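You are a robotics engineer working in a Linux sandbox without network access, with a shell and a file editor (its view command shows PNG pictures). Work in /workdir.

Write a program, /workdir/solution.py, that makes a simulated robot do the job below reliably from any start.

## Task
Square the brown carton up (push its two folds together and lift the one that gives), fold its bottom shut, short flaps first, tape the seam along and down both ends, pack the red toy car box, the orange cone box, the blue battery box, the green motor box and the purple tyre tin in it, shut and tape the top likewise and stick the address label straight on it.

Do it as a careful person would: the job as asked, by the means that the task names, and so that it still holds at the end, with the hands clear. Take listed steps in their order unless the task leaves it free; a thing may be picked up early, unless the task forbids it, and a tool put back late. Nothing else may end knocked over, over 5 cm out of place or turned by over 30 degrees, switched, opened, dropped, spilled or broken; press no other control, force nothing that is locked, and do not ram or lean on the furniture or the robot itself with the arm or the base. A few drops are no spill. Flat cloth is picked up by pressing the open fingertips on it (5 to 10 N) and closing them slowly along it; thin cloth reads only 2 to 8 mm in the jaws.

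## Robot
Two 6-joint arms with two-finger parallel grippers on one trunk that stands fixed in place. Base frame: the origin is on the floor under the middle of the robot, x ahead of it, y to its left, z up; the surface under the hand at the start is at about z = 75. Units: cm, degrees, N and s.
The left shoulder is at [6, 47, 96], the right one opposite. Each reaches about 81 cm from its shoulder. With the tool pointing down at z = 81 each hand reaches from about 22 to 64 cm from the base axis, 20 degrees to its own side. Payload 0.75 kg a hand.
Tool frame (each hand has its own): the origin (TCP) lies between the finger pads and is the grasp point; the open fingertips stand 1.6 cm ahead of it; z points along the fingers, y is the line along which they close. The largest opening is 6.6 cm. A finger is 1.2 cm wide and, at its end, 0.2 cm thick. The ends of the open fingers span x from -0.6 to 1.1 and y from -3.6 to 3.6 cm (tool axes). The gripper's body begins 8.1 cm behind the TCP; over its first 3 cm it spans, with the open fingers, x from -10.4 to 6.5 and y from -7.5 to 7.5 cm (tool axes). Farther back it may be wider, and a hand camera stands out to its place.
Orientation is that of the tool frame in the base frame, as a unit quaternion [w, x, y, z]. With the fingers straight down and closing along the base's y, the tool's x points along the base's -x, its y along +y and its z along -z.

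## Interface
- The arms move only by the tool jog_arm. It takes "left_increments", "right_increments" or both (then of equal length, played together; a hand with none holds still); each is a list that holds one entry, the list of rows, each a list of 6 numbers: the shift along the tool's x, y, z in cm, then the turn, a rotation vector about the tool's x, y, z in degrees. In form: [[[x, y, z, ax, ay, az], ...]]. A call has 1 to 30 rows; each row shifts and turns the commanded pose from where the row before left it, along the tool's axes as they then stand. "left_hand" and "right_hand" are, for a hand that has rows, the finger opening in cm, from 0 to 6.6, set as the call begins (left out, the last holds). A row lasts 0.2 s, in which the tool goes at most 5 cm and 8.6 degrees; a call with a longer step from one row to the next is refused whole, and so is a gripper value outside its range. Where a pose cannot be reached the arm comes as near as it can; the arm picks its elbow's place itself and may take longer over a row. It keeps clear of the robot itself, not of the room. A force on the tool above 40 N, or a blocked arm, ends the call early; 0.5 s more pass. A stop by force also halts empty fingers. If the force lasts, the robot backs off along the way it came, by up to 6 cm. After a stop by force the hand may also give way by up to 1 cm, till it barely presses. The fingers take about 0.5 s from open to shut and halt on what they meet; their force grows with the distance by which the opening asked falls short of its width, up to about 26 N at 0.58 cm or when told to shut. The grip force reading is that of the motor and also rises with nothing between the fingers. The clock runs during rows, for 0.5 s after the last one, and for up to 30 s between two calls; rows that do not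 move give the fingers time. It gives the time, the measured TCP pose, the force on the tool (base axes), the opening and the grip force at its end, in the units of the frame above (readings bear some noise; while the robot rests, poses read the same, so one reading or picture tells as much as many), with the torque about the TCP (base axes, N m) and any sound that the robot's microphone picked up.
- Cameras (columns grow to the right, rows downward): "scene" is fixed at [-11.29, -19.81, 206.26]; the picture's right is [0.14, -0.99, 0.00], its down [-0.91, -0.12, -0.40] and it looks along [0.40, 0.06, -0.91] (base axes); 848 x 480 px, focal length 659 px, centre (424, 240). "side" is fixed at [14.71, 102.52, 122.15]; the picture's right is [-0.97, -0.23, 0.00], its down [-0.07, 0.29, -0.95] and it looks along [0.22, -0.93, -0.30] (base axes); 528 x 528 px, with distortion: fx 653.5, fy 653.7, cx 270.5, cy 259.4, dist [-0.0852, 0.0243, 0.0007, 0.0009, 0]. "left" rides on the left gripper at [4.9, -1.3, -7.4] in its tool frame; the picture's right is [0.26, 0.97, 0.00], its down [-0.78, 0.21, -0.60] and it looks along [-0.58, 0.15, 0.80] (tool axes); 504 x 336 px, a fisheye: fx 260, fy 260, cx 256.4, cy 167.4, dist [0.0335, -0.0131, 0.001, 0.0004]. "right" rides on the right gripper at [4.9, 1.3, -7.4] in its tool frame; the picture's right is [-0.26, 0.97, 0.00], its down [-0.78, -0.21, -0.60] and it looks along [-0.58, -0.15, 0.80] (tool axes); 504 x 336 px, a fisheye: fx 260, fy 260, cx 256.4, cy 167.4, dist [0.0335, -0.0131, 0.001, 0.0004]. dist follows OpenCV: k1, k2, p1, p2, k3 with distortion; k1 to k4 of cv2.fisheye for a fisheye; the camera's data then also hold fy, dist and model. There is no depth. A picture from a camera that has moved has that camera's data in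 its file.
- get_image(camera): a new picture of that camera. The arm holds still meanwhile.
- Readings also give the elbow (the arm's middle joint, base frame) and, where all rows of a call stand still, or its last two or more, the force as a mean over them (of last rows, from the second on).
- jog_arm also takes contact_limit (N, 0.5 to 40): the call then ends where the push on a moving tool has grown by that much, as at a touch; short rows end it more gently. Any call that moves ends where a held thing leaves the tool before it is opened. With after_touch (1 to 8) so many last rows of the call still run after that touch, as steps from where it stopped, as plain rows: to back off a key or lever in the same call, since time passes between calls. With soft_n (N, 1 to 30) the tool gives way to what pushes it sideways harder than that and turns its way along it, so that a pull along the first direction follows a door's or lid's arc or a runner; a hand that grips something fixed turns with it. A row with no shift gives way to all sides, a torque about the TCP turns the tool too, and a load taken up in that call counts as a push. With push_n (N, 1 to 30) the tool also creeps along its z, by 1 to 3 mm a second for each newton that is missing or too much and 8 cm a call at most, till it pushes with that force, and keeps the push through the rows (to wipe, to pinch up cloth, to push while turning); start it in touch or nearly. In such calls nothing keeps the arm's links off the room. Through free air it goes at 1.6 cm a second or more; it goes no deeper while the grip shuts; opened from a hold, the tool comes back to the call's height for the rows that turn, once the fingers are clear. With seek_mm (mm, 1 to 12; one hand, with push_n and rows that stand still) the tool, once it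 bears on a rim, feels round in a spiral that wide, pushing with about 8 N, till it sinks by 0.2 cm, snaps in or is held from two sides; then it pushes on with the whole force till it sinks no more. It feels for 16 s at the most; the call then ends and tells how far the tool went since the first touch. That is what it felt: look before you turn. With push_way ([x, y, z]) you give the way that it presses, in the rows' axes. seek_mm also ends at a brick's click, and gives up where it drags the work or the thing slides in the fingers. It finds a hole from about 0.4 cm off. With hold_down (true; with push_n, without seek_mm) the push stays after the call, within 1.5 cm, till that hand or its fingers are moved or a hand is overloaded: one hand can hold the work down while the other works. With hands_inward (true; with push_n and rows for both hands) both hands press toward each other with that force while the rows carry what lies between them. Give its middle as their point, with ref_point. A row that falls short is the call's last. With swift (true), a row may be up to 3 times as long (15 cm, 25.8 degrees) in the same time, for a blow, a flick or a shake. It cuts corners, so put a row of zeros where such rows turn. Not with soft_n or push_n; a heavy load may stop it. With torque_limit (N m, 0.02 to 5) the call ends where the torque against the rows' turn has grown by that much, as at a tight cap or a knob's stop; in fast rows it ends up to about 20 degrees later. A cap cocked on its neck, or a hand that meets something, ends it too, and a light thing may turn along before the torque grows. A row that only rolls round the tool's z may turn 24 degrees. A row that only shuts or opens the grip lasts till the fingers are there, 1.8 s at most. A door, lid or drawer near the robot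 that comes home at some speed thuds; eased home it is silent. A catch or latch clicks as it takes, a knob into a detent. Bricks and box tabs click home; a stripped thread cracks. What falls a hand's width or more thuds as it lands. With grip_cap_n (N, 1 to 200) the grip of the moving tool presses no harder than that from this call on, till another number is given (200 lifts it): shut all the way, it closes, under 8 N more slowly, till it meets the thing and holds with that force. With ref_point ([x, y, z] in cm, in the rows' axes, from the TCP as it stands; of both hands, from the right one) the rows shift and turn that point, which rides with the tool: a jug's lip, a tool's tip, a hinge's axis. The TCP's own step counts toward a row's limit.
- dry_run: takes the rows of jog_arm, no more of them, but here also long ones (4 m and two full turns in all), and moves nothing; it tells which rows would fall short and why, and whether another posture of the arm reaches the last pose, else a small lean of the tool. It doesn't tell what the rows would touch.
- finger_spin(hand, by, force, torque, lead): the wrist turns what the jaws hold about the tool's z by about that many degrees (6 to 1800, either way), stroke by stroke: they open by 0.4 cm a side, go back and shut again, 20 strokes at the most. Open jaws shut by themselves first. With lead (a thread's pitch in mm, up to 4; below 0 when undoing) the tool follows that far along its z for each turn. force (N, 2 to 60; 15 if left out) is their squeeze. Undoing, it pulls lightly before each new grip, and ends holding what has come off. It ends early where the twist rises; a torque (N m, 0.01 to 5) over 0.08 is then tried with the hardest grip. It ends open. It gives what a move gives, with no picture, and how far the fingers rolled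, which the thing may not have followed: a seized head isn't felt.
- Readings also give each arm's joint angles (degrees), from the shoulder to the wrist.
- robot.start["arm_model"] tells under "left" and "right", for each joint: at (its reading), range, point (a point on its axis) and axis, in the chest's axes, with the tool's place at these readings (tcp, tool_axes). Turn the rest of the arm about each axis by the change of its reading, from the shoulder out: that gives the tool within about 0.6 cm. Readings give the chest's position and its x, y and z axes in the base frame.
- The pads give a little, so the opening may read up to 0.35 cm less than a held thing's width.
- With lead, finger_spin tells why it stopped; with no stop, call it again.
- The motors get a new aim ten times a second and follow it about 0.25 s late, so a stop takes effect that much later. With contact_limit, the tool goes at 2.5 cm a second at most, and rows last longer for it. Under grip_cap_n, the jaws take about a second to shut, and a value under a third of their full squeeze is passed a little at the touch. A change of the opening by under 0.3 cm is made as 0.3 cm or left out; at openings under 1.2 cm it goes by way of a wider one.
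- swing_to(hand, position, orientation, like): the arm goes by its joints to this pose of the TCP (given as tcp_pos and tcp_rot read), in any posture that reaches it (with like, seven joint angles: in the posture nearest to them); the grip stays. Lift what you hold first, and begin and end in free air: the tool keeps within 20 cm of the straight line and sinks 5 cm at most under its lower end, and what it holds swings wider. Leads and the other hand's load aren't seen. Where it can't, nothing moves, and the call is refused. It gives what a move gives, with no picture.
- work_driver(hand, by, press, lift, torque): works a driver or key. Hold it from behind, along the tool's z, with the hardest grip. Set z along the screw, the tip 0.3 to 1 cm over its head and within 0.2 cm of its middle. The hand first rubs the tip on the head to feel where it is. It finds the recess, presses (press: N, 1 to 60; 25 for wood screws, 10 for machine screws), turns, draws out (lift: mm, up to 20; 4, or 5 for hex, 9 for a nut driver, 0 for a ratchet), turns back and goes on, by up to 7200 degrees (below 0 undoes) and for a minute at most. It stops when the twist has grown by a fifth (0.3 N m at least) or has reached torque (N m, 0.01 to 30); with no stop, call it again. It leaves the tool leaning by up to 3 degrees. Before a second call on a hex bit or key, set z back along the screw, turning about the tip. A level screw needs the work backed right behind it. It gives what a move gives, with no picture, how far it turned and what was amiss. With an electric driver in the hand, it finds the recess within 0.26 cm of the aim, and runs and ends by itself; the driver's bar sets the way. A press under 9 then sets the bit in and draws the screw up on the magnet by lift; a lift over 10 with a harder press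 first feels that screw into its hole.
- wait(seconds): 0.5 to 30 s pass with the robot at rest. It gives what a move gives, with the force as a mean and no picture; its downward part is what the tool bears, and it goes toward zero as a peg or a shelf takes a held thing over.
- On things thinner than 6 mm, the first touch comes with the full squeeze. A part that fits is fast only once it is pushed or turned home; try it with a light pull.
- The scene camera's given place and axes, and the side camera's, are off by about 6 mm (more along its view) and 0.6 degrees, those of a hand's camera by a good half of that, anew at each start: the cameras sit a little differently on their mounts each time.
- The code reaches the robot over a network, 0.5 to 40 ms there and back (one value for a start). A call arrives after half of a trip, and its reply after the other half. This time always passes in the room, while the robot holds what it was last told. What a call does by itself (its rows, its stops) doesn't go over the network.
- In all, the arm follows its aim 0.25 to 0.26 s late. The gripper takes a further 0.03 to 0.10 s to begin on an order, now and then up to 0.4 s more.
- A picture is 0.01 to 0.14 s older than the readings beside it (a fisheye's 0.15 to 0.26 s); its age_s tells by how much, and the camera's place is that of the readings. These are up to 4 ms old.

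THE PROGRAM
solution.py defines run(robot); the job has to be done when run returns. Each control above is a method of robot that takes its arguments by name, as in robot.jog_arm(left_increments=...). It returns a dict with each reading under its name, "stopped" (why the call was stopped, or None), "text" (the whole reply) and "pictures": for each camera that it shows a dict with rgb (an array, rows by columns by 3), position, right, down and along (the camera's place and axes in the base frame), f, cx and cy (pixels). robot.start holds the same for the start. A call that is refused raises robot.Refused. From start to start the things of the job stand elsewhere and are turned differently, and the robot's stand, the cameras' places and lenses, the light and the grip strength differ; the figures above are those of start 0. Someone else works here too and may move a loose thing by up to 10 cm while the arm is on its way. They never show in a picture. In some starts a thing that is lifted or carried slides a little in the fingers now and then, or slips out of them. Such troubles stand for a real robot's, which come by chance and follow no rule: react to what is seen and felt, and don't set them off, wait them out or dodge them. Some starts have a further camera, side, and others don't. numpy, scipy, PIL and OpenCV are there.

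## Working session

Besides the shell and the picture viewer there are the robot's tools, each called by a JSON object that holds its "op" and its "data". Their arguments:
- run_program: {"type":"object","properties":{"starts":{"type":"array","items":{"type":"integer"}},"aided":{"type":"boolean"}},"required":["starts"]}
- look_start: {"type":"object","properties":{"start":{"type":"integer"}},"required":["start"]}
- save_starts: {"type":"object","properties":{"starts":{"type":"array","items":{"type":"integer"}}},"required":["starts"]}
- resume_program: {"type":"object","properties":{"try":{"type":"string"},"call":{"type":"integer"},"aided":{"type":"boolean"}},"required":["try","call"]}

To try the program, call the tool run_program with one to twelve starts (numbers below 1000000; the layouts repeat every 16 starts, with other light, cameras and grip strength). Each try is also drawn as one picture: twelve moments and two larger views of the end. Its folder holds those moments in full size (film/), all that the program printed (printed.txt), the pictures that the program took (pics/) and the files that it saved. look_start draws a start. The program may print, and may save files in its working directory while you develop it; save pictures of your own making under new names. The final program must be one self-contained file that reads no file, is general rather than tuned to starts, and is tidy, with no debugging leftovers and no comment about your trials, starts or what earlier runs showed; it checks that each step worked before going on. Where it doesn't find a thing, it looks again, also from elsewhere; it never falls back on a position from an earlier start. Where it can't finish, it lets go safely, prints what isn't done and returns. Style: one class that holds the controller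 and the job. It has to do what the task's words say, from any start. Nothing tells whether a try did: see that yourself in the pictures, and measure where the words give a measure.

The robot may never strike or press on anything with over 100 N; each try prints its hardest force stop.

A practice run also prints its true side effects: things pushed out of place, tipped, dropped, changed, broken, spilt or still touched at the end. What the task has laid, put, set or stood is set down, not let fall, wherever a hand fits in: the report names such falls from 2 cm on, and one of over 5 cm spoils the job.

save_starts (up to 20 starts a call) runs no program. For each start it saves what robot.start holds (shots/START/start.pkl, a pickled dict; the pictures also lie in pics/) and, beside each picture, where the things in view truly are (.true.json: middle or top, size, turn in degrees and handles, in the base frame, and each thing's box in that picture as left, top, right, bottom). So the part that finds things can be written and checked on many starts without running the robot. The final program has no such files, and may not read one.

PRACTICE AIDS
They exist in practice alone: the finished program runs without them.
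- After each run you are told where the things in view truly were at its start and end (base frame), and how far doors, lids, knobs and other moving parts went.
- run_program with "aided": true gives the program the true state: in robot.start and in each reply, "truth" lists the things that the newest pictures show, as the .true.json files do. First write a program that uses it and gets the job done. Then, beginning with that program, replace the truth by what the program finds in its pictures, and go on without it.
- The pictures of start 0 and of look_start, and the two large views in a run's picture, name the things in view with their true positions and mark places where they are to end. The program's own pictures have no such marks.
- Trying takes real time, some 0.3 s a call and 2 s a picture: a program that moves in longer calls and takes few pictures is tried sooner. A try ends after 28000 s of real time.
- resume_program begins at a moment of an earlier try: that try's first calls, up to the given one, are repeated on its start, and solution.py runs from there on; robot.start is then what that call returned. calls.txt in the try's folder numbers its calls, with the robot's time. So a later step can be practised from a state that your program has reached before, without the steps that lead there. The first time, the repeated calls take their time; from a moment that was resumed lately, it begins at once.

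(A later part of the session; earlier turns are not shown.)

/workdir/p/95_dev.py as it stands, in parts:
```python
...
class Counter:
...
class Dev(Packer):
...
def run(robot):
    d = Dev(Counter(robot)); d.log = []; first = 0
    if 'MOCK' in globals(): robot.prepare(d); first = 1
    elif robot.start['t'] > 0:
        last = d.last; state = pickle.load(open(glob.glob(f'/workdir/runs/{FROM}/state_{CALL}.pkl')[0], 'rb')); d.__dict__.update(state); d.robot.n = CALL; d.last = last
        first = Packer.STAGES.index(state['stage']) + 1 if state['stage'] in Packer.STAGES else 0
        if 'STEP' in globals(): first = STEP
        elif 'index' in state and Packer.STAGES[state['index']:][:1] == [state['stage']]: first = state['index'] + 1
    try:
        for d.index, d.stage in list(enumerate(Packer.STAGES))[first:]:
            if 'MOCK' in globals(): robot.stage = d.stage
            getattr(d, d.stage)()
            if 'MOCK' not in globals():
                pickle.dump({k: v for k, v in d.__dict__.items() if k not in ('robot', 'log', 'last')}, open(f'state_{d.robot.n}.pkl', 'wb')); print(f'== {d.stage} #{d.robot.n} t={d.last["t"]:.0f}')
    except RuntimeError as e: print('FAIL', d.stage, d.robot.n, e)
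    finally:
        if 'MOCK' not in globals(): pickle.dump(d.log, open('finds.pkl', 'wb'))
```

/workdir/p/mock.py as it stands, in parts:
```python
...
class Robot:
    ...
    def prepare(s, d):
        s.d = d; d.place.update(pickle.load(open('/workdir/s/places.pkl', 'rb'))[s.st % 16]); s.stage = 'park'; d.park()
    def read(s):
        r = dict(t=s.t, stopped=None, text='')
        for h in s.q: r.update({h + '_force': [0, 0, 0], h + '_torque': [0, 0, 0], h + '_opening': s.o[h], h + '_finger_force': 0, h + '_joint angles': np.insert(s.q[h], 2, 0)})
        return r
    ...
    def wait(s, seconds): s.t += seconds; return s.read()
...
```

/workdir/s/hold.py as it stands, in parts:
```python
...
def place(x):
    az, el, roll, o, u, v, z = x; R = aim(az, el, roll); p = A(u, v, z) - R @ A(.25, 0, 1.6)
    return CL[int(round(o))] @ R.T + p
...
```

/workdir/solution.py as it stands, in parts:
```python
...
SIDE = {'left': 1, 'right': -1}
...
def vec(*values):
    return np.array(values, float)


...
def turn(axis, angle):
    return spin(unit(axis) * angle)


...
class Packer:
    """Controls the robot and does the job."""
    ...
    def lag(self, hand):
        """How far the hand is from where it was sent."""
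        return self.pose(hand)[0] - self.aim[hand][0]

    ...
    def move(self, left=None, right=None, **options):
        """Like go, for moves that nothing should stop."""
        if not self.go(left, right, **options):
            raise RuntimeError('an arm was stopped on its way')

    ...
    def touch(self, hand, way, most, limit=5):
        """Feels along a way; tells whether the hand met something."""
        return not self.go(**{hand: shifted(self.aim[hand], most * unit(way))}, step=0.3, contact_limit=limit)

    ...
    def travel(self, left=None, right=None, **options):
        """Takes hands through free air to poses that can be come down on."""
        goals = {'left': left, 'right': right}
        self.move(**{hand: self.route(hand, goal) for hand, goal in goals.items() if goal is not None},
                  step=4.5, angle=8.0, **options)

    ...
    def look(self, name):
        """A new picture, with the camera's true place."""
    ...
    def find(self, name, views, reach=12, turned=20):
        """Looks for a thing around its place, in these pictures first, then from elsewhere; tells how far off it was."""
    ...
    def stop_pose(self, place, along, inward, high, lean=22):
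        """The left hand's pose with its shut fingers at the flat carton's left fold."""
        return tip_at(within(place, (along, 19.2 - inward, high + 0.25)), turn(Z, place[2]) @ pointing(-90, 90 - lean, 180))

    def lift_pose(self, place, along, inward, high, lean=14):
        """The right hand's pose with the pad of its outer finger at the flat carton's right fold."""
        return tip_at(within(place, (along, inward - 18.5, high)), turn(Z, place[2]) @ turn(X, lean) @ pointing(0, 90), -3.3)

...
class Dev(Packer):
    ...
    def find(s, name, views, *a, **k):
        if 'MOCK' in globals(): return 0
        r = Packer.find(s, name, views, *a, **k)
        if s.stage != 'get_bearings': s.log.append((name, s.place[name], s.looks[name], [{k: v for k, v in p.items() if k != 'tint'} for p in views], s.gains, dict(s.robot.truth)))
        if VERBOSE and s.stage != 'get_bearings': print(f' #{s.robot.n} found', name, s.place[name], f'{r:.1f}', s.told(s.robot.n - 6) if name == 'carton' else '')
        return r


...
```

{"op": "run_program", "data": {"starts": [3,8], "aided": true}}

```text
start 3: the program ran to its end; ended at 158 s after 84 calls; force stops 0; side effects: none; picture: runs/066_start3/film.png
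truly, at the start (base frame, cm): brown carton middle [38.3, -6.0, 75.2], turned -101.0 degrees; red toy car box middle [32.7, 24.3, 77.2], turned -90.0 degrees; brown carton inside top [33.9, -5.2, 82.8], turned -101.0 degrees; orange cone box middle [40.1, 24.7, 77.0], turned -90.0 degrees; blue battery box middle [47.0, 21.5, 77.2], turned -90.0 degrees; green motor box middle [41.1, 13.5, 76.9], turned -90.0 degrees; purple tyre tin middle [33.1, 13.1, 77.2], turned -90.0 degrees; address label middle [59.4, 12.7, 82.5], turned -83.0 degrees; grey order tray middle [39.5, 19.5, 75.6], turned -90.0 degrees; brown carton front bottom flap middle [29.6, -4.3, 75.2], turned to 0.0 degrees (shut 90.0, open 0.0); brown carton left wall middle [39.0, -2.6, 75.8], turned to 2.0 degrees (shut 90.0, open 0.0); brown carton left bottom flap middle [30.6, -0.9, 75.8], turned to 0.0 degrees (shut 90.0, open 0.0); brown carton back wall middle [35.4, -20.7, 76.1], turned to 178.0 degrees (shut 90.0, open 0.0); brown carton back bottom flap middle [26.7, -19.0, 76.1], turned to 0.0 degrees (shut 90.0, open 0.0); brown carton right wall middle [34.7, -24.2, 75.4], turned to 2.0 degrees (shut 90.0, open 0.0); brown carton front top flap middle [47.0, -7.7, 75.2], turned to 0.0 degrees (shut 90.0, open 0.0)
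truly, at the end (base frame, cm): brown carton middle [41.7, -7.7, 75.2], turned -90.0 degrees; red toy car box middle [32.7, 24.3, 77.2], turned -90.0 degrees; brown carton inside top [37.2, -7.7, 82.8], turned -90.0 degrees; orange cone box middle [40.1, 24.7, 77.0], turned -90.0 degrees; blue battery box middle [47.0, 21.5, 77.2], turned -90.0 degrees; green motor box middle [41.1, 13.5, 76.9], turned -90.0 degrees; purple tyre tin middle [33.1, 13.1, 77.2], turned -90.0 degrees; address label middle [59.4, 12.7, 82.5], turned -83.0 degrees; grey order tray middle [39.5, 19.5, 75.6], turned -90.0 degrees; red tape gun middle [45.9, -43.3, 77.9], turned 13.0 degrees; brown carton right wall middle [41.6, -26.2, 75.4], turned to 2.0 degrees (shut 90.0, open 0.0); brown carton right bottom flap middle [33.1, -26.1, 75.4], turned to 0.0 degrees (shut 90.0, open 0.0); brown carton back wall middle [41.6, -22.7, 76.1], turned to 178.0 degrees (shut 90.0, open 0.0); brown carton back bottom flap middle [32.8, -22.6, 76.1], turned to 0.0 degrees (shut 90.0, open 0.0); brown carton right top flap middle [50.1, -26.2, 75.4], turned to -0.0 degrees (shut 90.0, open 0.0); brown carton back top flap middle [50.5, -22.7, 76.1], turned to 0.0 degrees (shut 90.0, open 0.0)
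truly, parts that move: brown carton front bottom flap turns from 90 (shut) to 0 (open) degrees: 0 at the start, 0 to 0 on the way, 0 at the end; brown carton left wall turns from 90 (shut) to 0 (open) degrees: 2 at the start, 2 to 2 on the way, 2 at the end; brown carton left bottom flap turns from 90 (shut) to 0 (open) degrees: 0 at the start, 0 to 0 on the way, 0 at the end; brown carton back wall turns from 90 (shut) to 0 (open) degrees: 178 at the start, 178 to 178 on the way, 178 at the end; brown carton back bottom flap turns from 90 (shut) to 0 (open) degrees: 0 at the start, 0 to 0 on the way, 0 at the end; brown carton right wall turns from 90 (shut) to 0 (open) degrees: 2 at the start, 2 to 2 on the way, 2 at the end; brown carton front top flap turns from 90 (shut) to 0 (open) degrees: 0 at the start, 0 to 0 on the way, 0 at the end; brown carton right bottom flap turns from 90 (shut) to 0 (open) degrees: -0 at the start, -0 to -0 on the way, 0 at the end
== get_bearings #40 t=81
 #44 found tape gun [ 50.  -40.9  12.5] 0.2 
 #44 found carton [ 37.5 -13.  -10.4] 0.2 C[38.3, -6.0, 75.2] -101.0 t0 rw=2
 #52 found tape gun [ 50.  -40.9  12.6] 0.0 
 #52 found carton [ 42.5 -14.5   0.4] 5.3 C[41.7, -7.4, 75.2] -90.0 t0 rw=2
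== make_room #52 t=103
 #56 level {'left': -0.11, 'right': 1.19} l[-0. -0.  0.] r[0. 0. 0.] C[41.7, -7.4, 75.2] -90.0 t0 lw=2 rw=2
 #59 at folds l[ 0.1 -0.   0.5] r[ 0.2 -0.2 -0. ] C[41.7, -7.4, 75.2] -90.0 t0 lw=2 rw=2
 #61 pushed l[0.3 0.  0.6] r[ 0.2 -0.2  0. ] C[41.7, -7.6, 75.2] -90.0 t0 lw=2 rw=2
 #63 arc 31 l[ 0.2 -0.1  0.6] r[ 0.1 -0.2  0. ] C[41.7, -7.6, 75.2] -90.0 t0 lw=2 rw=2
 #65 arc 58 l[ 0.3 -0.1  0.6] r[ 0.1 -0.1 -0. ] C[41.7, -7.7, 75.2] -90.0 t0 lw=2 rw=2
 #67 arc 91 l[ 0.2 -0.1  0.4] r[ 0.3 -0.2  0.1] C[41.7, -7.7, 75.2] -90.0 t0 lw=2
 #70 held l[ 0.1 -0.1  0.5] r[ 0.3 -0.1  0.1] C[41.7, -7.7, 75.2] -90.0 t0 lw=2 rw=2
== square_up #71 t=130
 #74 flap l[ 0.3 -0.   0.2] r[ 0.3 -0.   0.1] C[41.7, -7.7, 75.2] -90.0 t0 lw=2 rw=2
 #84 found carton [ 41.5 -20.   31.9] 13.1 C[41.7, -7.7, 75.2] -90.0 t0 rw=2
== lock_square #84 t=158

start 8: the program ran to its end; ended at 148 s after 75 calls; force stops 0; side effects: parcel right is still touched; parcel left is still touched; picture: runs/066_start8/film.png
truly, at the start (base frame, cm): brown carton middle [37.6, -4.0, 75.2], turned -58.0 degrees; red toy car box middle [27.7, 29.3, 77.2], turned -90.0 degrees; brown carton inside top [33.8, -6.3, 82.8], turned -58.0 degrees; orange cone box middle [35.1, 29.7, 77.0], turned -90.0 degrees; blue battery box middle [42.0, 26.5, 77.2], turned -90.0 degrees; green motor box middle [36.1, 18.5, 76.9], turned -90.0 degrees; purple tyre tin middle [28.1, 18.1, 77.2], turned -90.0 degrees; address label middle [56.8, 17.8, 82.5], turned -97.0 degrees; brown carton left wall middle [35.7, -1.0, 75.8], turned to 2.0 degrees (shut 90.0, open 0.0); brown carton left bottom flap middle [28.5, -5.4, 75.8], turned to 0.0 degrees (shut 90.0, open 0.0); brown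 carton front bottom flap middle [30.0, -8.6, 75.2], turned to 0.0 degrees (shut 90.0, open 0.0); brown carton left top flap middle [43.0, 3.5, 75.8], turned to 0.0 degrees (shut 90.0, open 0.0); brown carton front top flap middle [45.1, 0.7, 75.2], turned to 0.0 degrees (shut 90.0, open 0.0); grey order tray middle [34.5, 24.5, 75.6], turned -90.0 degrees; brown carton back wall middle [45.4, -16.7, 76.1], turned to 178.0 degrees (shut 90.0, open 0.0); brown carton back bottom flap middle [37.9, -21.4, 76.1], turned to 0.0 degrees (shut 90.0, open 0.0)
truly, at the end (base frame, cm): brown carton middle [42.4, -0.7, 78.7], turned -82.0 degrees; red toy car box middle [27.7, 29.3, 77.2], turned -90.0 degrees; brown carton inside top [37.7, 1.1, 86.1], turned -82.0 degrees; orange cone box middle [35.1, 29.7, 77.0], turned -90.0 degrees; blue battery box middle [42.0, 26.5, 77.2], turned -90.0 degrees; green motor box middle [36.1, 18.5, 76.9], turned -90.0 degrees; purple tyre tin middle [28.1, 18.1, 77.2], turned -90.0 degrees; address label middle [56.8, 17.8, 82.5], turned -97.0 degrees; brown carton right wall middle [44.8, -18.1, 84.8], turned to 2.0 degrees (shut 90.0, open 0.0); brown carton right bottom flap middle [36.4, -19.2, 85.0], turned to -0.0 degrees (shut 90.0, open 0.0); brown carton left wall middle [41.9, 2.8, 78.2], turned to 2.0 degrees (shut 90.0, open 0.0); brown carton back wall middle [44.3, -14.5, 84.3], turned to 178.0 degrees (shut 90.0, open 0.0); brown carton left bottom flap middle [33.5, 1.6, 78.3], turned to 0.0 degrees (shut 90.0, open 0.0); brown carton back bottom flap middle [35.5, -15.7, 84.5], turned to 0.0 degrees (shut 90.0, open 0.0); brown carton front bottom flap middle [33.6, -1.9, 78.8], turned to 0.0 degrees (shut 90.0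, open 0.0); brown carton back top flap middle [53.1, -13.3, 84.2], turned to 0.0 degrees (shut 90.0, open 0.0)
truly, parts that move: brown carton left wall turns from 90 (shut) to 0 (open) degrees: 2 at the start, 2 to 2 on the way, 2 at the end; brown carton left bottom flap turns from 90 (shut) to 0 (open) degrees: 0 at the start, 0 to 0 on the way, 0 at the end; brown carton front bottom flap turns from 90 (shut) to 0 (open) degrees: 0 at the start, 0 to 0 on the way, 0 at the end; brown carton left top flap turns from 90 (shut) to 0 (open) degrees: 0 at the start, 0 to 0 on the way, 0 at the end; brown carton front top flap turns from 90 (shut) to 0 (open) degrees: 0 at the start, 0 to 0 on the way, 0 at the end; brown carton back wall turns from 90 (shut) to 0 (open) degrees: 178 at the start, 178 to 178 on the way, 178 at the end; brown carton back bottom flap turns from 90 (shut) to 0 (open) degrees: 0 at the start, 0 to 0 on the way, 0 at the end; brown carton right bottom flap turns from 90 (shut) to 0 (open) degrees: -0 at the start, -0 to -0 on the way, -0 at the end
== get_bearings #40 t=82
 #44 found tape gun [ 41.7 -40.7 -11.5] 0.2 
 #44 found carton [ 42.1 -10.5  32.1] 0.1 C[37.6, -4.0, 75.2] -58.0 t0 
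 #52 found tape gun [ 41.7 -40.7 -11.5] 0.0 
 #52 found carton [41.8 -9.6 10.2] 0.9 C[40.0, -2.1, 75.2] -80.0 t0 
 #60 found tape gun [ 41.7 -40.7 -11.6] 0.0 
 #60 found carton [42.  -9.8  3.5] 0.3 C[41.1, -2.2, 75.2] -87.0 t0 
== make_room #60 t=124
 #64 level {'left': -0.21, 'right': -0.04} l[-0.  0. -0.] r[0. 0. 0.] C[41.1, -2.2, 75.2] -87.0 t0 lw=2 rw=2
 #67 at folds l[0.3 0.  0.4] r[ 0.2 -0.5 -0.1] C[41.1, -1.9, 75.2] -87.0 t0 lw=2 rw=2
 #69 pushed l[0.4 1.  0.3] r[ 0.8 -2.4 -0.7] C[41.4, -1.8, 75.8] -87.0 t3 lw=2 rw=2
 #71 arc 31 l[0.5 0.9 0.3] r[ 1.  -2.1 -0.3] C[41.6, -1.7, 77.4] -87.0 t11 lw=2 rw=2
 #73 arc 58 l[0.5 0.9 0.3] r[ 3.5 -5.4  0.1] C[42.2, -1.2, 78.6] -83.0 t18 lw=2 rw=2
   STOP 75 stopped in row 4 (right hand): the arm was blocked (hand on 
FAIL square_up 75 an arm was stopped on its way
```

```bash
cd /workdir; dev/m -r 066_start3 3 520 scene/3,4,5,6,7/250,100,700,400 side/-1; ls runs/066_start3/pics | tail -30 | tr '\n' ' '
```

```text
/workdir/runs/066_start3 5 (694, 1560, 3)
054_scene.json 054_scene.png 056_right.json 056_right.png 065_scene.json 065_scene.png 067_right.json 067_right.png 073_scene.json 073_scene.png 076_scene.json 076_scene.png 078_scene.json 078_scene.png 080_scene.json 080_scene.png 082_scene.json 082_scene.png 084_scene.json 084_scene.png 087_scene.json 087_scene.png 092_scene.json 092_scene.png 098_scene.json 098_scene.png 100_left.json 100_left.png 102_right.json 102_right.png 
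```

View /workdir/v/a.png

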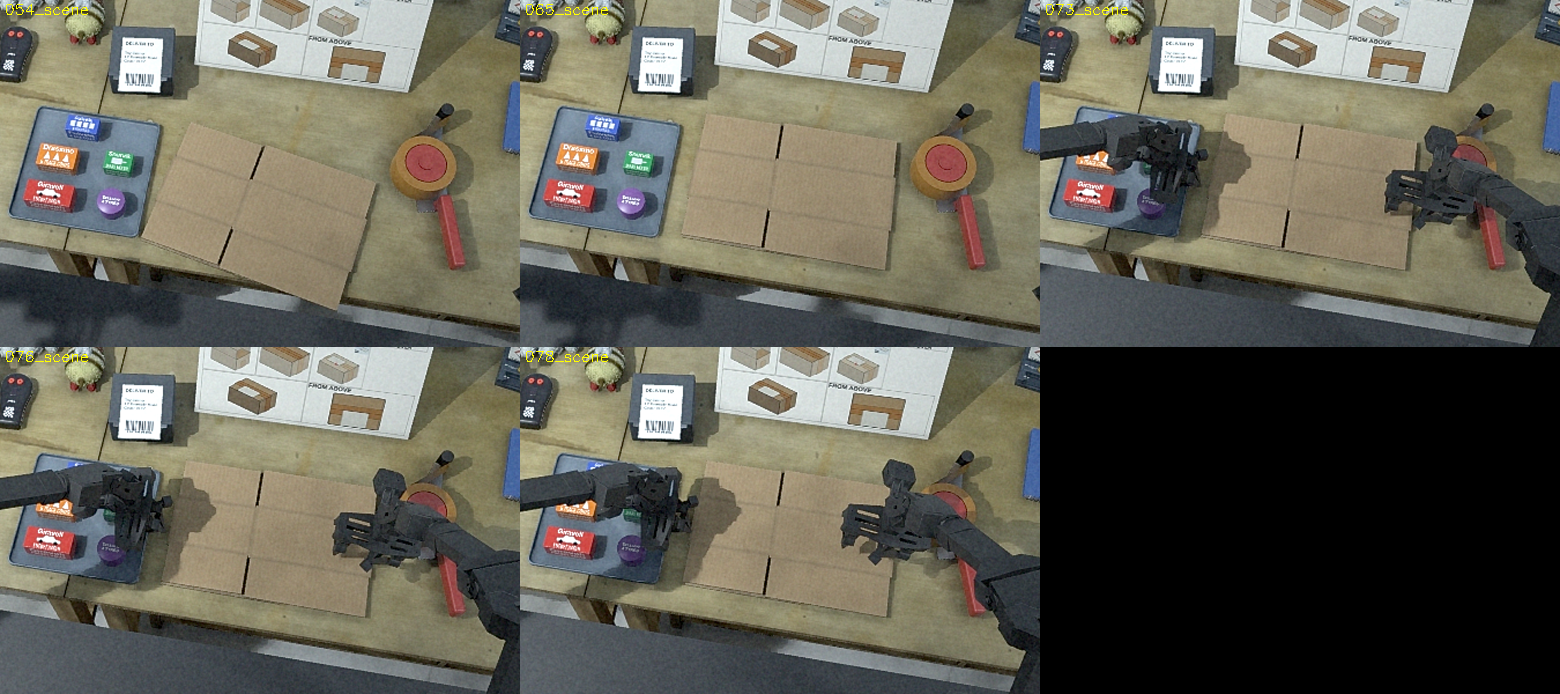

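```bash
cd /workdir; ls dev/*.py | tr '\n' ' '; grep -l "lw=9\|lw=8" runs/0[01]*/printed.txt | tr '\n' ' '; for f in $(grep -l "lw=9\|lw=8" runs/0[01]*/printed.txt | head -3); do echo $f; head -40 $f | cut -c1-210; done | head -90
```

```text
dev/base.py dev/cam.py dev/core.py dev/e1.py dev/e10.py dev/e11.py dev/e12.py dev/e13.py dev/e14.py dev/e15.py dev/e16.py dev/e17.py dev/e18.py dev/e19.py dev/e2.py dev/e20.py dev/e21.py dev/e22.py dev/e23.py dev/e24.py dev/e25.py dev/e26.py dev/e27.py dev/e28.py dev/e29.py dev/e3.py dev/e30.py dev/e31.py dev/e32.py dev/e33.py dev/e34.py dev/e35.py dev/e36.py dev/e37.py dev/e38.py dev/e39.py dev/e3b.py dev/e3c.py dev/e4.py dev/e40.py dev/e41.py dev/e42.py dev/e43.py dev/e5.py dev/e6.py dev/e7.py dev/e8.py dev/e9.py dev/fitcam.py dev/flaplib.py dev/geo.py dev/turnlib.py dev/view.py runs/018_start11/printed.txt runs/019_start11/printed.txt runs/018_start11/printed.txt
   carton ([41.6, -1.6, 75.2], -93.0, 0) lw=6.2 rw=6.2
#22 t=23.0 (1.8s) l p=[39.45 11.2  76.58] err=[ 0.22  0.68 -0.33] rot=[0.7 0.3 0.4] F=[-1.7  8.2 -1.3] o=0.0 g=25.4 j=[ 40  37   0  98  34  35 100] 
#22 t=23.0 (1.8s) r p=[ 38.36 -23.49  82.28] err=[-0.42 -1.59 -1.64] rot=[-2.6  2.5 -0.6] F=[ -1.  -10.9  -4.9] o=6.6 g=0.5 j=[ 32  21   0 110  10  47  30] 
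   carton ([42.2, -0.6, 76.1], -92.0, 5) lw=7.1 rw=7.1
#24 t=25.3 (2.2s) l p=[39.87  8.15 76.61] err=[ 0.86  1.8  -0.23] rot=[ 1.4 -0.2  0.9] F=[-5.5 18.2  2.4] o=0.0 g=25.8 j=[ 41  40   0  94  38  34 100] 
#24 t=25.3 (2.2s) r p=[ 38.45 -23.84  86.58] err=[-0.29 -1.18 -1.02] rot=[-2.3  1.7 -0.3] F=[ -1.7 -10.9   1.5] o=6.6 g=0.1 j=[ 32  16   0 108   9  53  30] 
   carton ([42.5, -3.8, 75.3], -93.0, 1) lw=38.3 rw=38.3
#26 t=27.7 (2.3s) l p=[40.63  4.79 76.55] err=[ 1.81  2.06 -0.21] rot=[ 1.3 -0.8  1.5] F=[ 0.  19.7  2.8] o=0.0 g=26.1 j=[42 43  0 89 45 33 96] 
#26 t=27.7 (2.3s) r p=[ 39.27 -22.62  90.66] err=[ 0.45 -1.32  0.47] rot=[-1.3 -0.2 -1. ] F=[ -4.1 -13.4  14.3] o=6.6 g=0.0 j=[ 33  13   0 104   8  58  33] 
   carton ([43.3, -7.2, 75.4], -93.0, 1) fb=0.1 lw=62.9 rw=62.9
#28 t=28.8 (1.0s) r p=[ 39.49 -19.9   92.06] err=[ 0.56 -0.77  1.6 ] rot=[ 0.1 -1.8 -0.4] F=[ -5.2 -11.4  16. ] o=6.6 g=0.0 j=[ 36  14   0 100   8  59  35] 
   carton ([43.1, -7.6, 75.4], -92.0, 1) fb=0.1 lw=76.8 rw=76.8
#30 t=30.3 (1.2s) l p=[38.83  6.24 78.12] err=[-0.18  0.01 -1.34] rot=[ 0.9  0.7 -0. ] F=[ 5.  -5.4 -4.9] o=0.0 g=25.5 j=[42 39  0 95 47 35 92] 
   carton ([42.7, -7.4, 75.2], -90.0, 0) lw=75.4 rw=75.4
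#32 t=32.1 (1.2s) r p=[ 39.6  -16.1   92.64] err=[ 0.51 -0.09  2.09] rot=[ 1.2 -2.2 -0.3] F=[-4.4 -6.2 16.4] o=6.57 g=0.1 j=[40 17  0 94  8 60 39] 
   carton ([42.7, -7.4, 75.2], -90.0, 0) lw=90.5 rw=90.5
#35 t=39.9 (1.8s) l p=[33.61  0.48 83.41] err=[0.15 0.49 0.13] rot=[ 0.2 -0.4  0.5] F=[-5.4 10.3  3.2] o=0.0 g=25.3 j=[  75   40    0  107 -114   52  147] 
   carton ([43.9, -8.1, 75.2], -96.0, 0) fb=0.5 lb=40.9 lw=91.0 rw=91.0
#38 t=41.7 (1.6s) l p=[38.83 -0.5  83.49] err=[-0.13  0.21  0.21] rot=[ 0.2 -0.3  0.2] F=[-5.9  8.2  3. ] o=0.0 g=26.0 j=[  68   42    0  101 -117   47  145] 
   carton ([46.3, -10.0, 75.2], -111.0, 0) bb=-0.1 fb=0.5 lb=50.5 lw=93.2 rw=93.2
#41 t=43.8 (1.8s) l p=[28.72 -1.56 82.53] err=[ 0.31  0.24 -1.25] rot=[ 1.5 -0.4 -0.2] F=[ 1.5 -5.2 -5.5] o=0.0 g=25.9 j=[  82   42    0  104 -106   55  144] 
   carton ([46.2, -9.9, 75.2], -111.0, 0) bb=-0.2 fb=0.5 lb=22.6 rw=93.4
#43 t=46.9 (2.2s) r p=[ 39.16 -20.84  95.58] err=[ 0.07  0.17 -0.97] rot=[-1.2  1.2 -0.1] F=[ 5.8  5.6 -0.4] o=6.6 g=0.1 j=[35 12  0 95  8 69 35] 
   carton ([46.4, -8.4, 75.5], -110.0, 1) bb=-0.2 fb=-4.6 lb=22.7 rw=72.9
   carton ([46.4, -8.4, 75.5], -110.0, 1) bb=-0.2 fb=-4.6 lb=22.7 rw=72.9
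runs/019_start11/printed.txt
   carton ([42.7, -7.4, 75.2], -90.0, 0) lw=90.5 rw=90.5
#34 t=33.8 (1.3s) r p=[ 39.5  -15.75  92.21] err=[0.56 0.19 2.77] rot=[ 2.7 -2.5 -0.9] F=[-4.4 -6.3 20.4] o=6.6 g=0.1 j=[43 21  0 88  0 68 44] 
   carton ([42.7, -7.4, 75.2], -90.0, 0) lw=90.9 rw=90.9
   carton ([42.7, -7.4, 75.2], -90.0, 0) lw=91.5 rw=91.5
-8 fwd [-0.9  5.1  3.1] back [ 0.8 -3.7 -2.1] mean [-0.05  0.7   0.5 ] moved [-0.43 -1.23  0.67]
   carton ([42.7, -7.4, 75.2], -90.0, 0) fb=0.5 lb=4.6 lw=91.7 rw=91.7
20 fwd [-1.5  6.2  4.4] back [ 1.7 -4.8 -2.4] mean [0.1 0.7 1. ] moved [ 0.45 -1.49  1.09]
   carton ([42.7, -7.4, 75.2], -90.0, 0) fb=0.5 lb=40.7 lw=91.6 rw=91.6
45 fwd [-6.  11.5  2.8] back [ 1.6 -5.  -3. ] mean [-2.2   3.25 -0.1 ] moved [ 0.46 -1.27  0.92]
   carton ([42.7, -7.4, 75.2], -90.0, 0) fb=0.5 lb=76.7 lw=91.7 rw=91.7
70 fwd [-5.9  6.9  3.8] back [ 0.2 -3.2 -1.6] mean [-2.85  1.85  1.1 ] moved [ 0.84 -1.07  0.93]
   carton ([42.8, -7.4, 75.2], -91.0, 0) bb=-0.2 fb=0.5 lb=100.9 lw=91.2 rw=91.2
95 fwd [-10.1   8.7   2.5] back [ 0.3 -2.9  0.4] mean [-4.9   2.9   1.45] moved [ 0.81 -0.29  0.34]
   carton ([44.2, -7.5, 75.2], -96.0, 0) bb=-0.4 fb=0.5 lb=106.2 lw=87.8 rw=87.8
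120 fwd [-12.   9.   2.] back [-2.3  1.5  1.9] mean [-7.15  5.25  1.95] moved [ 0.43  0.04 -0.03]
```

```bash
cd /workdir; for f in runs/01[4-7]*/printed.txt; do echo $f; cut -c1-150 $f | head -24; done; grep -l "14.\|fold" dev/e[3-9].py | tr '\n' ' '; cat dev/e7.py dev/e8.py | cut -c1-230
```

```text
runs/014_start11/printed.txt
#18 t=25.1 (1.5s) r p=[ 41.34 -14.98 103.41] err=[0.   0.06 0.12] rot=[0.4 0.3 0.1] F=[ 8.7  5.4 10.8] o=2.16 g=33.3 j=[33 27  0 59 22 99 34] 
#19 t=26.8 (1.7s) r p=[ 41.24 -14.84 103.27] err=[-0.1   0.2   1.58] rot=[ 2.  -0.8  0.1] F=[ 6.8  3.9 18.9] o=2.16 g=32.8 j=[33 26  0 62 22 96 32] 
#20 t=29.3 (2.0s) r p=[ 41.21 -18.28 102.55] err=[-0.13  0.76  0.86] rot=[ 2.6 -0.3  0.9] F=[ 7.8  5.6 12.5] o=2.28 g=33.0 j=[30 22  0 69 23 94 27] 
     brown carton [41.1, -3.0, 75.2] -92.0 0 [75.0, 75.3]
     red tape gun [41.8, -11.7, 92.4] 91.0 90 [75.8, 109.0]
#24 t=32.5 (2.5s) r p=[ 41.36 -23.32 102.52] err=[0.02 0.72 0.83] rot=[ 2.6 -0.4  0.6] F=[ 7.8  4.9 10.8] o=2.28 g=33.3 j=[24 17  0 76 22 94 20] 
     brown carton [41.1, -3.0, 75.6] -92.0 2 [75.0, 76.1]
     red tape gun [42.0, -16.9, 92.4] 91.0 90 [75.8, 108.9]
#28 t=34.4 (1.4s) r p=[ 41.19 -24.35 105.86] err=[-0.15 -0.31 -0.43] rot=[-0.   0.7  0.1] F=[-7.5 -3.2 -8.8] o=2.16 g=32.6 j=[ 23  17   0  70  20 102 
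     brown carton [41.1, -3.0, 75.2] -92.0 0 [75.0, 75.3]
     red tape gun [41.9, -19.4, 95.0] 92.0 90 [78.5, 111.4]
#32 t=36.0 (1.1s) r p=[ 41.27 -16.22 106.08] err=[-0.07 -5.53  0.51] rot=[14.9 -0.  -0.1] F=[-6.6 -4.7 -6.4] o=2.16 g=33.2 j=[ 38  40   0  30   7 125 
#33 t=38.9 (2.0s) r p=[ 41.38 -15.09 101.71] err=[ 0.04 -4.4   0.74] rot=[14.3 -0.3 -0.7] F=[11.3  8.6 16. ] o=2.28 g=32.8 j=[ 40  39   0  41   6 116 
#34 t=42.4 (3.0s) r p=[ 41.23 -20.75 101.41] err=[-0.11 -4.06  0.44] rot=[14.9 -1.8 -0.7] F=[ 7.3  6.5 23.4] o=2.28 g=32.9 j=[ 35  27   0  62   4 106 
     brown carton [41.1, -3.0, 75.6] -92.0 2 [75.0, 76.1]
     red tape gun [42.3, -20.6, 89.8] -81.0 88 [73.4, 106.2]
#38 t=44.6 (1.6s) r p=[ 41.32 -22.2  104.82] err=[-0.02 -5.51 -1.75] rot=[14.3  0.5 -0.1] F=[-8.6 -4.7 -8.7] o=2.16 g=33.0 j=[ 33  28   0  55   5 115 
     brown carton [41.1, -3.0, 75.2] -92.0 0 [75.0, 75.3]
     red tape gun [41.7, -21.2, 93.1] -105.0 92 [77.0, 109.1]
runs/015_start11/printed.txt
#2 t=4.3 (0.8s) l p=[35.36  9.83 79.29] err=[ 0.26 -0.07  0.71] rot=[-0.2 -0.6 -0. ] F=[ 0.5 -0.3  1.7] o=0.0 g=25.5 j=[49 33  0 96 10 43 40] 
#2 t=4.3 (0.8s) r p=[ 34.04 -26.92  80.12] err=[0.25 0.52 0.77] rot=[ 1.3 -0.4  0.1] F=[2.2 0.9 2.5] o=6.6 g=0.1 j=[ 28  15   0 128  26  31   8] 
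#3 t=6.9 (1.4s) l p=[35.41  9.77 76.78] err=[ 0.31 -0.13  1.7 ] rot=[-0.2 -0.6 -0. ] F=[-1.9  2.6  0. ] o=0.0 g=26.3 j=[49 36  0 96 10 40 40] 
   STOP stopped in row 11 (left hand): the force on the tool changed by as much as was asked; the commanded pose now lies on the row's line, as far al
[35.17  9.49 75.2 ]
#4 t=9.9 (1.8s) r p=[ 34.33 -26.73  77.54] err=[0.54 0.71 1.69] rot=[ 1.7 -0.9  0. ] F=[0.3 0.8 4.5] o=6.54 g=0.0 j=[ 28  20   0 128  31  26   3] 
   STOP stopped in row 12 (right hand): the force on the tool changed by as much as was asked; the commanded pose now lies on the row's line, as far a
[ 34.02 -29.43  75.11]
#5 t=10.6 (0.5s) l p=[35.35  9.64 76.77] err=[ 0.25 -0.26  0.57] rot=[-0.6 -0.4 -0. ] F=[ 1.8 -1.5  1.6] o=0.0 g=26.2 j=[49 36  0 96 11 40 39] 
#5 t=10.6 (0.5s) r p=[ 33.73 -27.34  77.74] err=[-0.06  0.1  -0.62] rot=[-0.2  0.7  0.1] F=[ 4.5  2.3 -4.9] o=6.6 g=0.0 j=[ 28  19   0 128  26  29   7
   carton ([41.1, -3.0, 75.2], -92.0, 0) {'right b': -0.0, 'right wall': 2.0, 'back b': 0.0, 'left b': 0.0, 'left wall': 2.0, 'back wall': 178.0, 'fro
#9 t=12.8 (1.4s) l p=[35.27  8.87 76.79] err=[0.22 0.17 0.59] rot=[-0.4 -0.4 -0.1] F=[-4.2  8.   2.2] o=0.0 g=25.5 j=[50 37  0 94 10 41 40] 
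#9 t=12.8 (1.4s) r p=[ 34.   -24.53  78.36] err=[ 0.09 -0.58  0.2 ] rot=[-0.1  0.1 -0.5] F=[-6.3 -9.8  3.6] o=6.6 g=0.1 j=[ 32  20   0 125  24  29  15
   carton ([41.6, -1.8, 75.2], -93.0, 0) {'right b': -0.0, 'left b': 0.3, 'back b': 0.0, 'right wall': 2.0, 'left wall': 2.0, 'back wall': 178.0, 'fro
#11 t=13.9 (0.9s) l p=[35.35  8.85 76.76] err=[0.31 0.45 0.56] rot=[-0.1 -0.3 -0.3] F=[-5.6 11.9  6. ] o=0.0 g=24.9 j=[50 37  0 94 10 41 40] 
#11 t=13.9 (0.9s) r p=[ 33.57 -24.45  78.38] err=[-0.36 -1.   -0.78] rot=[-1.1  1.1 -0.5] F=[-2.2 -8.5 -3.7] o=6.6 g=0.2 j=[ 33  20   0 125  22  31  1
   carton ([41.6, -1.8, 75.2], -94.0, 0) {'right b': -0.0, 'left b': 0.3, 'back b': 0.0, 'right wall': 2.0, 'left wall': 2.0, 'back wall': 178.0, 'fro
#13 t=15.1 (0.9s) l p=[35.44  8.84 76.76] err=[0.41 0.74 0.56] rot=[ 0.2 -0.2 -0.3] F=[-7.  17.2  8.3] o=0.0 g=25.3 j=[50 38  0 94 10 42 40] 
#13 t=15.1 (0.9s) r p=[ 33.41 -24.44  78.62] err=[-0.54 -1.49 -1.54] rot=[-1.9  2.1 -0.6] F=[ -1.9 -11.6  -5.8] o=6.6 g=0.1 j=[ 33  20   0 124  20  33
   carton ([41.5, -1.9, 75.3], -94.0, 1) {'right b': -0.0, 'left b': 0.3, 'back b': 0.0, 'right wall': 2.0, 'left wall': 2.0, 'back wall': 178.0, 'fro
#15 t=16.2 (0.9s) l p=[35.48  8.83 76.75] err=[0.46 1.03 0.55] rot=[ 0.6  0.  -0.4] F=[-10.7  21.4  11.7] o=0.0 g=25.1 j=[50 38  0 93 10 43 41] 
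#15 t=16.2 (0.9s) r p=[ 33.48 -24.4   79.35] err=[-0.49 -1.95 -1.81] rot=[-2.6  2.6 -0.9] F=[ -1.3 -18.6  -6. ] o=6.6 g=0.1 j=[ 34  19   0 123  19  35
   carton ([41.6, -1.9, 75.5], -94.0, 2) {'right b': -0.0, 'left b': 0.3, 'right wall': 2.0, 'back b': 0.0, 'left wall': 2.0, 'back wall': 178.0, 'fro
#17 t=17.3 (1.0s) l p=[35.52  8.82 76.76] err=[0.51 1.32 0.56] rot=[ 0.9 -0.  -0.5] F=[-12.2  25.   14.6] o=0.0 g=25.2 j=[50 38  0 93  9 43 41] 
runs/016_start11/printed.txt
   STOP stopped in row 11 (left hand): the force on the tool changed by as much as was asked; the commanded pose now lies on the row's line, as far al
   STOP stopped in row 12 (right hand): the force on the tool changed by as much as was asked; the commanded pose now lies on the row's line, as far a
-0.003675033173053066 0.09585166427494585
height 0.7305018444882023
   carton ([41.5, -1.6, 75.2], -92.0, 0) {'right wall': 2.0, 'right b': -0.0, 'back wall': 178.0, 'left wall': 2.0, 'back b': 0.0, 'left b': 0.0, 'rig
   carton ([41.4, -1.5, 75.3], -93.0, 0) {'right wall': 2.0, 'right b': -0.0, 'back wall': 178.0, 'left wall': 2.0, 'back b': 0.0, 'left b': 0.0, 'rig
[-5.7  6.4  5.2] [-2.5 -4.7 -3.6] 0.9256184090536408
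   carton ([41.4, -1.6, 75.4], -93.0, 1) {'right wall': 2.0, 'right b': -0.0, 'back wall': 178.0, 'left wall': 2.0, 'back b': 0.0, 'left b': 0.0, 'rig
[-5.7  7.9  4.4] [-1.3 -4.2 -5.7] 1.5309771356035498
   carton ([41.5, -1.7, 75.5], -93.0, 1) {'right wall': 2.0, 'right b': -0.0, 'back wall': 178.0, 'left wall': 2.0, 'back b': 0.0, 'left b': 0.0, 'rig
[-6.8 13.4  7. ] [ -3.  -10.1  -5.1] 1.6625986040679948
   carton ([41.6, -1.6, 75.2], -93.0, 0) {'right wall': 6.2, 'right b': -0.0, 'back wall': 173.8, 'left wall': 6.2, 'back b': 0.0, 'left b': 0.0, 'rig
[-7.1 15.7  7.7] [ -4.1 -15.3  -1.7] 1.8438490059573667
runs/017_start11/printed.txt
   carton ([41.6, -1.6, 75.2], -93.0, 0) {'right wall': 6.2, 'right b': -0.0, 'back wall': 173.8, 'left wall': 6.2, 'back b': 0.0, 'left b': 0.0, 'rig
#22 t=23.4 (2.1s) l p=[39.87 11.17 76.56] err=[0.62 0.35 0.45] rot=[-0.  -0.7  0.4] F=[0.2 6.5 4.1] o=0.0 g=25.4 j=[39 37  0 98 35 34 99] 
#22 t=23.4 (2.1s) r p=[ 38.34 -23.47  83.17] err=[-0.44 -1.48 -1.62] rot=[-2.3  2.3 -0.5] F=[ -1.  -10.7  -4.7] o=6.6 g=0.5 j=[ 31  19   0 112  15  45
   carton ([42.5, -0.6, 76.4], -93.0, 6) {'right wall': 6.3, 'right b': -0.0, 'left wall': 6.3, 'back wall': 173.7, 'back b': 0.0, 'left b': 0.0, 'rig
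#24 t=25.7 (3.1s) l p=[39.91 11.33 76.49] err=[0.66 0.43 0.44] rot=[ 0.2 -0.8 -0.1] F=[0.1 6.9 8.5] o=0.0 g=25.9 j=[ 38  37   0 100  43  33  90] 
#24 t=25.7 (3.1s) r p=[ 39.27 -19.59  88.39] err=[ 0.27 -1.81 -0.38] rot=[-2.4  0.9 -1.1] F=[ -6.7 -19.4  11.3] o=6.6 g=0.0 j=[ 35  17   0 102  12  54
   carton ([42.7, -0.7, 75.3], -91.0, 1) {'left wall': 46.8, 'right wall': 46.8, 'back wall': 133.2, 'right b': -0.0, 'left b': 0.0, 'back b': 0.0, 'l
#26 t=27.3 (2.3s) l p=[39.92 11.46 76.41] err=[0.67 0.5  0.4 ] rot=[ 0.1 -0.6  0.3] F=[2.7 7.  8.7] o=0.0 g=26.1 j=[ 37  37   0 101  49  33  84] 
#26 t=27.3 (2.3s) r p=[ 39.53 -14.97  91.65] err=[ 0.35 -0.7   1.01] rot=[-0.2 -0.7 -0.6] F=[ -6.8 -11.1  10. ] o=6.6 g=0.0 j=[40 18  0 94 11 58 38] 
   carton ([42.8, -0.7, 75.4], -91.0, 1) {'left wall': 69.3, 'back wall': 110.8, 'left b': 0.0, 'right wall': 69.3, 'back b': 0.0, 'right b': -0.0, 'l
#28 t=28.8 (1.9s) l p=[39.25 14.04 78.55] err=[-0.17 -0.11 -0.96] rot=[ 0.7  0.7 -0. ] F=[ 5.2 -4.4 -5.5] o=0.0 g=25.6 j=[ 34  32   0 106  47  36  84]
   carton ([42.6, 0.9, 75.2], -91.0, 0) {'left wall': 62.8, 'left b': 0.0, 'back wall': 117.2, 'right wall': 62.8, 'back b': 0.0, 'right b': -0.0, 'le
#31 t=34.0 (1.8s) r p=[ 39.34 -12.22  92.11] err=[ 0.03 -0.36  0.83] rot=[-0.2 -0.3 -0.2] F=[ -9.1 -10.2   7.8] o=6.6 g=0.1 j=[42 21  0 89 11 60 41] 
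   carton ([42.7, 0.9, 75.2], -91.0, 0) {'back wall': 106.9, 'left b': 0.0, 'back b': 0.0, 'right wall': 73.1, 'right b': -0.0, 'left wall': 73.1, 'ba
#33 t=35.3 (1.4s) r p=[ 39.41 -10.15  92.59] err=[-0.   -0.27  1.1 ] rot=[ 0.2 -0.7 -0.1] F=[-7.4 -8.6  9.4] o=6.6 g=0.0 j=[44 23  0 85 10 62 43] 
   carton ([42.7, 0.9, 75.2], -91.0, 0) {'left b': 0.0, 'back wall': 98.5, 'back b': 0.0, 'right wall': 81.5, 'left wall': 81.5, 'right b': -0.0, 'bac
#35 t=36.7 (1.4s) r p=[39.46 -8.2  92.76] err=[-0.04 -0.06  1.31] rot=[ 0.7 -0.8 -0.1] F=[-6.9 -7.7 11.4] o=6.57 g=0.1 j=[46 26  0 80 10 63 45] 
   carton ([42.7, 0.9, 75.2], -91.0, 0) {'left b': 0.0, 'back wall': 90.8, 'left wall': 89.2, 'back b': 0.0, 'right wall': 89.2, 'right b': -0.0, 'bac
#37 t=38.0 (1.5s) r p=[39.56 -6.47 92.72] err=[-0.04 -0.06  1.53] rot=[ 0.7 -0.7 -0.3] F=[-8.5 -8.9 13.5] o=6.6 g=0.1 j=[47 28  0 76 10 64 47] 
   carton ([42.8, 0.9, 75.2], -92.0, 0) {'left b': 0.0, 'back wall': 84.1, 'left wall': 95.9, 'back b': 0.0, 'right wall': 95.9, 'right b': -0.0, 'bac
dev/e7.py dev/e8.py def run(robot):
    d = Dev(robot)
    K = turn(Z, -2); c = A(41.1, -3.0, 75)
    W = lambda x, s, z: c + K @ A(x, 11 - s, z)
    L = lambda s, z, t: tipped(W(-6.7, s - .2, z), K @ turn(X, -t) @ DOWN)
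    R = lambda s, z, t=14, x=-6.7, yaw=0: tipped(W(x, s, z), turn(Z, yaw) @ K @ turn(X, t) @ DOWN, 6.6, -1)
    d.go(left=L(-1.2, 12, 10), right=R(38.5, 12, 14), lo=0, ro=6.6, quiet=True)
    d.go(left=L(-1.2, 2, 10), right=R(38.5, 2, 14), step=2)
    d.go(left=L(-1.2, -1.5, 10), step=.3, contact_limit=5); print(d.tip('left'))
    d.go(right=R(38.5, -1.5, 14), step=.3, contact_limit=5); print(d.tip('right', -1))
    zl = d.tip('left')[2] - 75; zr = d.tip('right', -1)[2] - 75
    d.go(left=L(-1.2, zl - .6, 10), right=R(38.5, zr + .9, 14)); d.tr('side'); d.pic('left'); d.pic('right')
    d.go(left=L(0, zl - .6, 10), right=R(35, zr + .7, 14), step=.5); d.tr('side')
    for i in range(1, 7):
        d.go(left=L(.3 * i, zl - .6, 10), right=R(35 - .5 * i, zr + .7 + i, 14), step=.5); T = d.tr('side')
        if T['brown carton left wall']['now'] > 4: break
def run(robot):
    d = Dev(robot)
    K = turn(Z, -2); c = A(41.1, -3.0, 75)
    W = lambda x, s, z: c + K @ A(x, 11 - s, z)
    L = lambda s, z, t=24: tipped(W(-3, s - .6, z + .25), K @ turn(X, -t) @ turn(Z, 90) @ DOWN)
    R = lambda s, z, t=14, x=-3: tipped(W(x, s, z), K @ turn(X, t) @ DOWN, 6.6, -1)
    d.go(left=L(-1, 12), right=R(38.5, 12), lo=0, ro=6.6, quiet=True)
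    d.go(left=L(-1, 2), right=R(38.5, 2), step=2, quiet=True)
    d.go(left=L(-1, -1.5), step=.3, contact_limit=5, quiet=True)
    d.go(right=R(38.5, -1.5), step=.3, contact_limit=5, quiet=True)
    zl = d.tip('left')[2] - 75.25; zr = d.tip('right', -1)[2] - 75; print(zl, zr)
    for h in (.3, .6, .85):
        d.go(left=L(-.8, zl - .6), right=R(38.5, zr + h), quiet=True); d.settle('right', *R(38.5, zr + h), w=(0, 0, 1))
        zc = d.cmd['right'][0][2] - R(0, 0)[0][2]
        d.go(right=R(35.5, zc - .3), step=.5, quiet=True); print('height', d.tip('right', -1)[2] - 75 - zr); d.tr('side'); d.pic('left')
        for i in range(1, 7):
            d.go(left=L(-.8 + .25 * i, zl - .6), right=R(35.5 - .4 * i, zr + h + min(1.2 * i, 2.6)), step=.5, quiet=True); T = d.tr('side'); print(d.F('left'), d.F('right'), d.tip('right', -1)[2] - 75 - zr)
            if T['brown carton left wall']['now'] > 3: return
            if max(np.linalg.norm(d.F(k)) for k in SIDE) > 30: break
        d.go(left=L(-.8, zl - .6), right=[R(35.5, zr + 1), R(38.5, zr + 1)], step=.7, quiet=True)
```

```bash
cd /workdir; mkdir -p x; cat > x/pop.py <<'E'

def _exp(s):
    def truth():
        s.look('scene'); T = s.robot.truth; c = T['brown carton']; w = [t for n, t in T.items() if 'wall' in n and 'back' not in n and t['n'] == s.robot.n]
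        return c, w[0]['now']
    s.find('carton', [s.look('scene')]); place = s.place['carton'].copy(); c0 = truth()[0]
    d = (place[:2] - vec(*c0['centre'][:2])) @ turn(Z, place[2])[:2, :2]
    level = dict(left=0, right=0)
    for ll, h, rl in ((22, .85, 14), (22, 1.1, 14), (27, .85, 14), (27, .6, 14), (17, .85, 14), (27, .85, 24), (33, .85, 24), (27, .3, 14)):
        c = truth()[0]; place[2] = c['yaw'] + 90; place[:2] = vec(*c['centre'][:2]) + turn(Z, place[2])[:2, :2] @ d
        left = lambda i, z: s.stop_pose(place, -3, i, z + level['left'], ll)
        right = lambda i, z: s.lift_pose(place, -3, i, z + level['right'], rl)
        if not level['left']: s.travel(left=left(-1, 4), right=right(-1.5, 4), left_hand=0, right_hand=6.6)
        s.move(left=left(-1, 1.5), right=right(-1.5, 1.5), step=1)
        for hand, pose in (('left', left(0, 0)), ('right', right(0, 0))):
            s.touch(hand, -Z, 3); level[hand] += s.pose(hand)[0][2] - pose[0][2]
        s.move(left=left(-.8, 0), right=right(-1.5, h), step=.5)
        s.move(left=left(-.3, -.3), right=right(.3, h), step=.4, touching=SIDE)
        print(ll, h, rl, 'lev', np.round(list(level.values()), 2), 'h', round(h + s.lag('right')[2], 2), end=' | ')
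        for i in range(1, 7):
            s.move(left=left(-.3 + .3 * i, -.3), right=right(.3 + .7 * i, h + min(.7 * i, 2.4)), step=.4, touching=SIDE)
            c, w = truth(); print(f"{s.lag('left')[1]:.1f}/{-s.lag('right')[1]:.1f} t{c['tilt']} w{w:.0f}", end=' | ')
            if w > 9: break
        print()
        s.move(left=left(-.8, 0), right=[right(.5, h + .5), right(-1.5, h + .5)], step=.5)
Packer.exp = _exp; Packer.STAGES = ['get_bearings', 'make_room', 'exp']
E
cat > p/x <<'E'
#!/bin/bash
# x NAME [FROM CALL [STEP]] : build with an experiment appended
cd /workdir; n=$1; shift; p/b "$@"; cat x/$n.py >> solution.py
E
chmod +x p/x; p/x pop 066_start8 60
```

```text
(no output)
```

{"op": "resume_program", "data": {"try": "066_start8", "call": 60, "aided": true}}

```text
start 8: the program crashed; ended at 124 s after 0 calls; force stops 0; side effects: none; picture: runs/067_start8/film.png
truly, at the start (base frame, cm): brown carton middle [37.6, -4.0, 75.2], turned -58.0 degrees; red toy car box middle [27.7, 29.3, 77.2], turned -90.0 degrees; brown carton inside top [33.8, -6.3, 82.8], turned -58.0 degrees; orange cone box middle [35.1, 29.7, 77.0], turned -90.0 degrees; blue battery box middle [42.0, 26.5, 77.2], turned -90.0 degrees; green motor box middle [36.1, 18.5, 76.9], turned -90.0 degrees; purple tyre tin middle [28.1, 18.1, 77.2], turned -90.0 degrees; address label middle [56.8, 17.8, 82.5], turned -97.0 degrees; brown carton left wall middle [35.7, -1.0, 75.8], turned to 2.0 degrees (shut 90.0, open 0.0); brown carton left bottom flap middle [28.5, -5.4, 75.8], turned to 0.0 degrees (shut 90.0, open 0.0); brown carton front bottom flap middle [30.0, -8.6, 75.2], turned to 0.0 degrees (shut 90.0, open 0.0); brown carton left top flap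 middle [43.0, 3.5, 75.8], turned to 0.0 degrees (shut 90.0, open 0.0); brown carton front top flap middle [45.1, 0.7, 75.2], turned to 0.0 degrees (shut 90.0, open 0.0); grey order tray middle [34.5, 24.5, 75.6], turned -90.0 degrees; brown carton back wall middle [45.4, -16.7, 76.1], turned to 178.0 degrees (shut 90.0, open 0.0); brown carton back bottom flap middle [37.9, -21.4, 76.1], turned to 0.0 degrees (shut 90.0, open 0.0)
truly, at the end (base frame, cm): brown carton middle [41.1, -2.2, 75.2], turned -87.0 degrees; red toy car box middle [27.7, 29.3, 77.2], turned -90.0 degrees; brown carton inside top [36.6, -2.4, 82.8], turned -87.0 degrees; orange cone box middle [35.1, 29.7, 77.0], turned -90.0 degrees; blue battery box middle [42.0, 26.5, 77.2], turned -90.0 degrees; green motor box middle [36.1, 18.5, 76.9], turned -90.0 degrees; purple tyre tin middle [28.1, 18.1, 77.2], turned -90.0 degrees; address label middle [56.8, 17.8, 82.5], turned -97.0 degrees; red tape gun middle [37.6, -40.7, 77.9], turned -11.0 degrees; grey order tray middle [34.5, 24.5, 75.6], turned -90.0 degrees; brown carton right bottom flap middle [33.6, -21.1, 75.4], turned to -0.0 degrees (shut 90.0, open 0.0); brown carton back bottom flap middle [33.0, -17.6, 76.1], turned to 0.0 degrees (shut 90.0, open 0.0)
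truly, parts that move: brown carton left wall turns from 90 (shut) to 0 (open) degrees: 2 at the start, 2 to 2 on the way, 2 at the end; brown carton left bottom flap turns from 90 (shut) to 0 (open) degrees: 0 at the start, 0 to 0 on the way, 0 at the end; brown carton front bottom flap turns from 90 (shut) to 0 (open) degrees: 0 at the start, 0 to 0 on the way, 0 at the end; brown carton left top flap turns from 90 (shut) to 0 (open) degrees: 0 at the start, 0 to 0 on the way, 0 at the end; brown carton front top flap turns from 90 (shut) to 0 (open) degrees: 0 at the start, 0 to 0 on the way, 0 at the end; brown carton back wall turns from 90 (shut) to 0 (open) degrees: 178 at the start, 178 to 178 on the way, 178 at the end; brown carton back bottom flap turns from 90 (shut) to 0 (open) degrees: 0 at the start, 0 to 0 on the way, 0 at the end; brown carton right bottom flap turns from 90 (shut) to 0 (open) degrees: -0 at the start, -0 to -0 on the way, -0 at the end
Traceback (most recent call last):
  File "solution.py", line 811, in run
    d = Dev(Counter(robot)); d.log = []; first = 0
  File "solution.py", line 407, in __init__
    seen = robot.start['pictures'][hand]
           ~~~~~~~~~~~~~~~~~~~~~~~^^^^^^
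KeyError: 'left'
```

```bash
cd /workdir; python - <<'E'
s=open('p/95_dev.py').read()
s=s.replace("""    d = Dev(Counter(robot)); d.log = []; first = 0
    if 'MOCK' in globals(): robot.prepare(d); first = 1
    elif robot.start['t'] > 0:
        last = d.last; state""","""    resumed = 'MOCK' not in globals() and 'arm_model' not in robot.start or robot.start.get('t', 1) > 0
    d = Dev.__new__(Dev) if resumed else Dev(Counter(robot)); d.log = []; first = 0
    if 'MOCK' in globals(): robot.prepare(d); first = 1
    elif resumed:
        d.robot = Counter(robot); state""")
s=s.replace("d.robot.n = CALL; d.last = last","d.robot.n = CALL; d.last = d.robot.wait(seconds=0.5)")
open('p/95_dev.py','w').write(s)
E
p/x pop 066_start8 60
```

```text
(no output)
```

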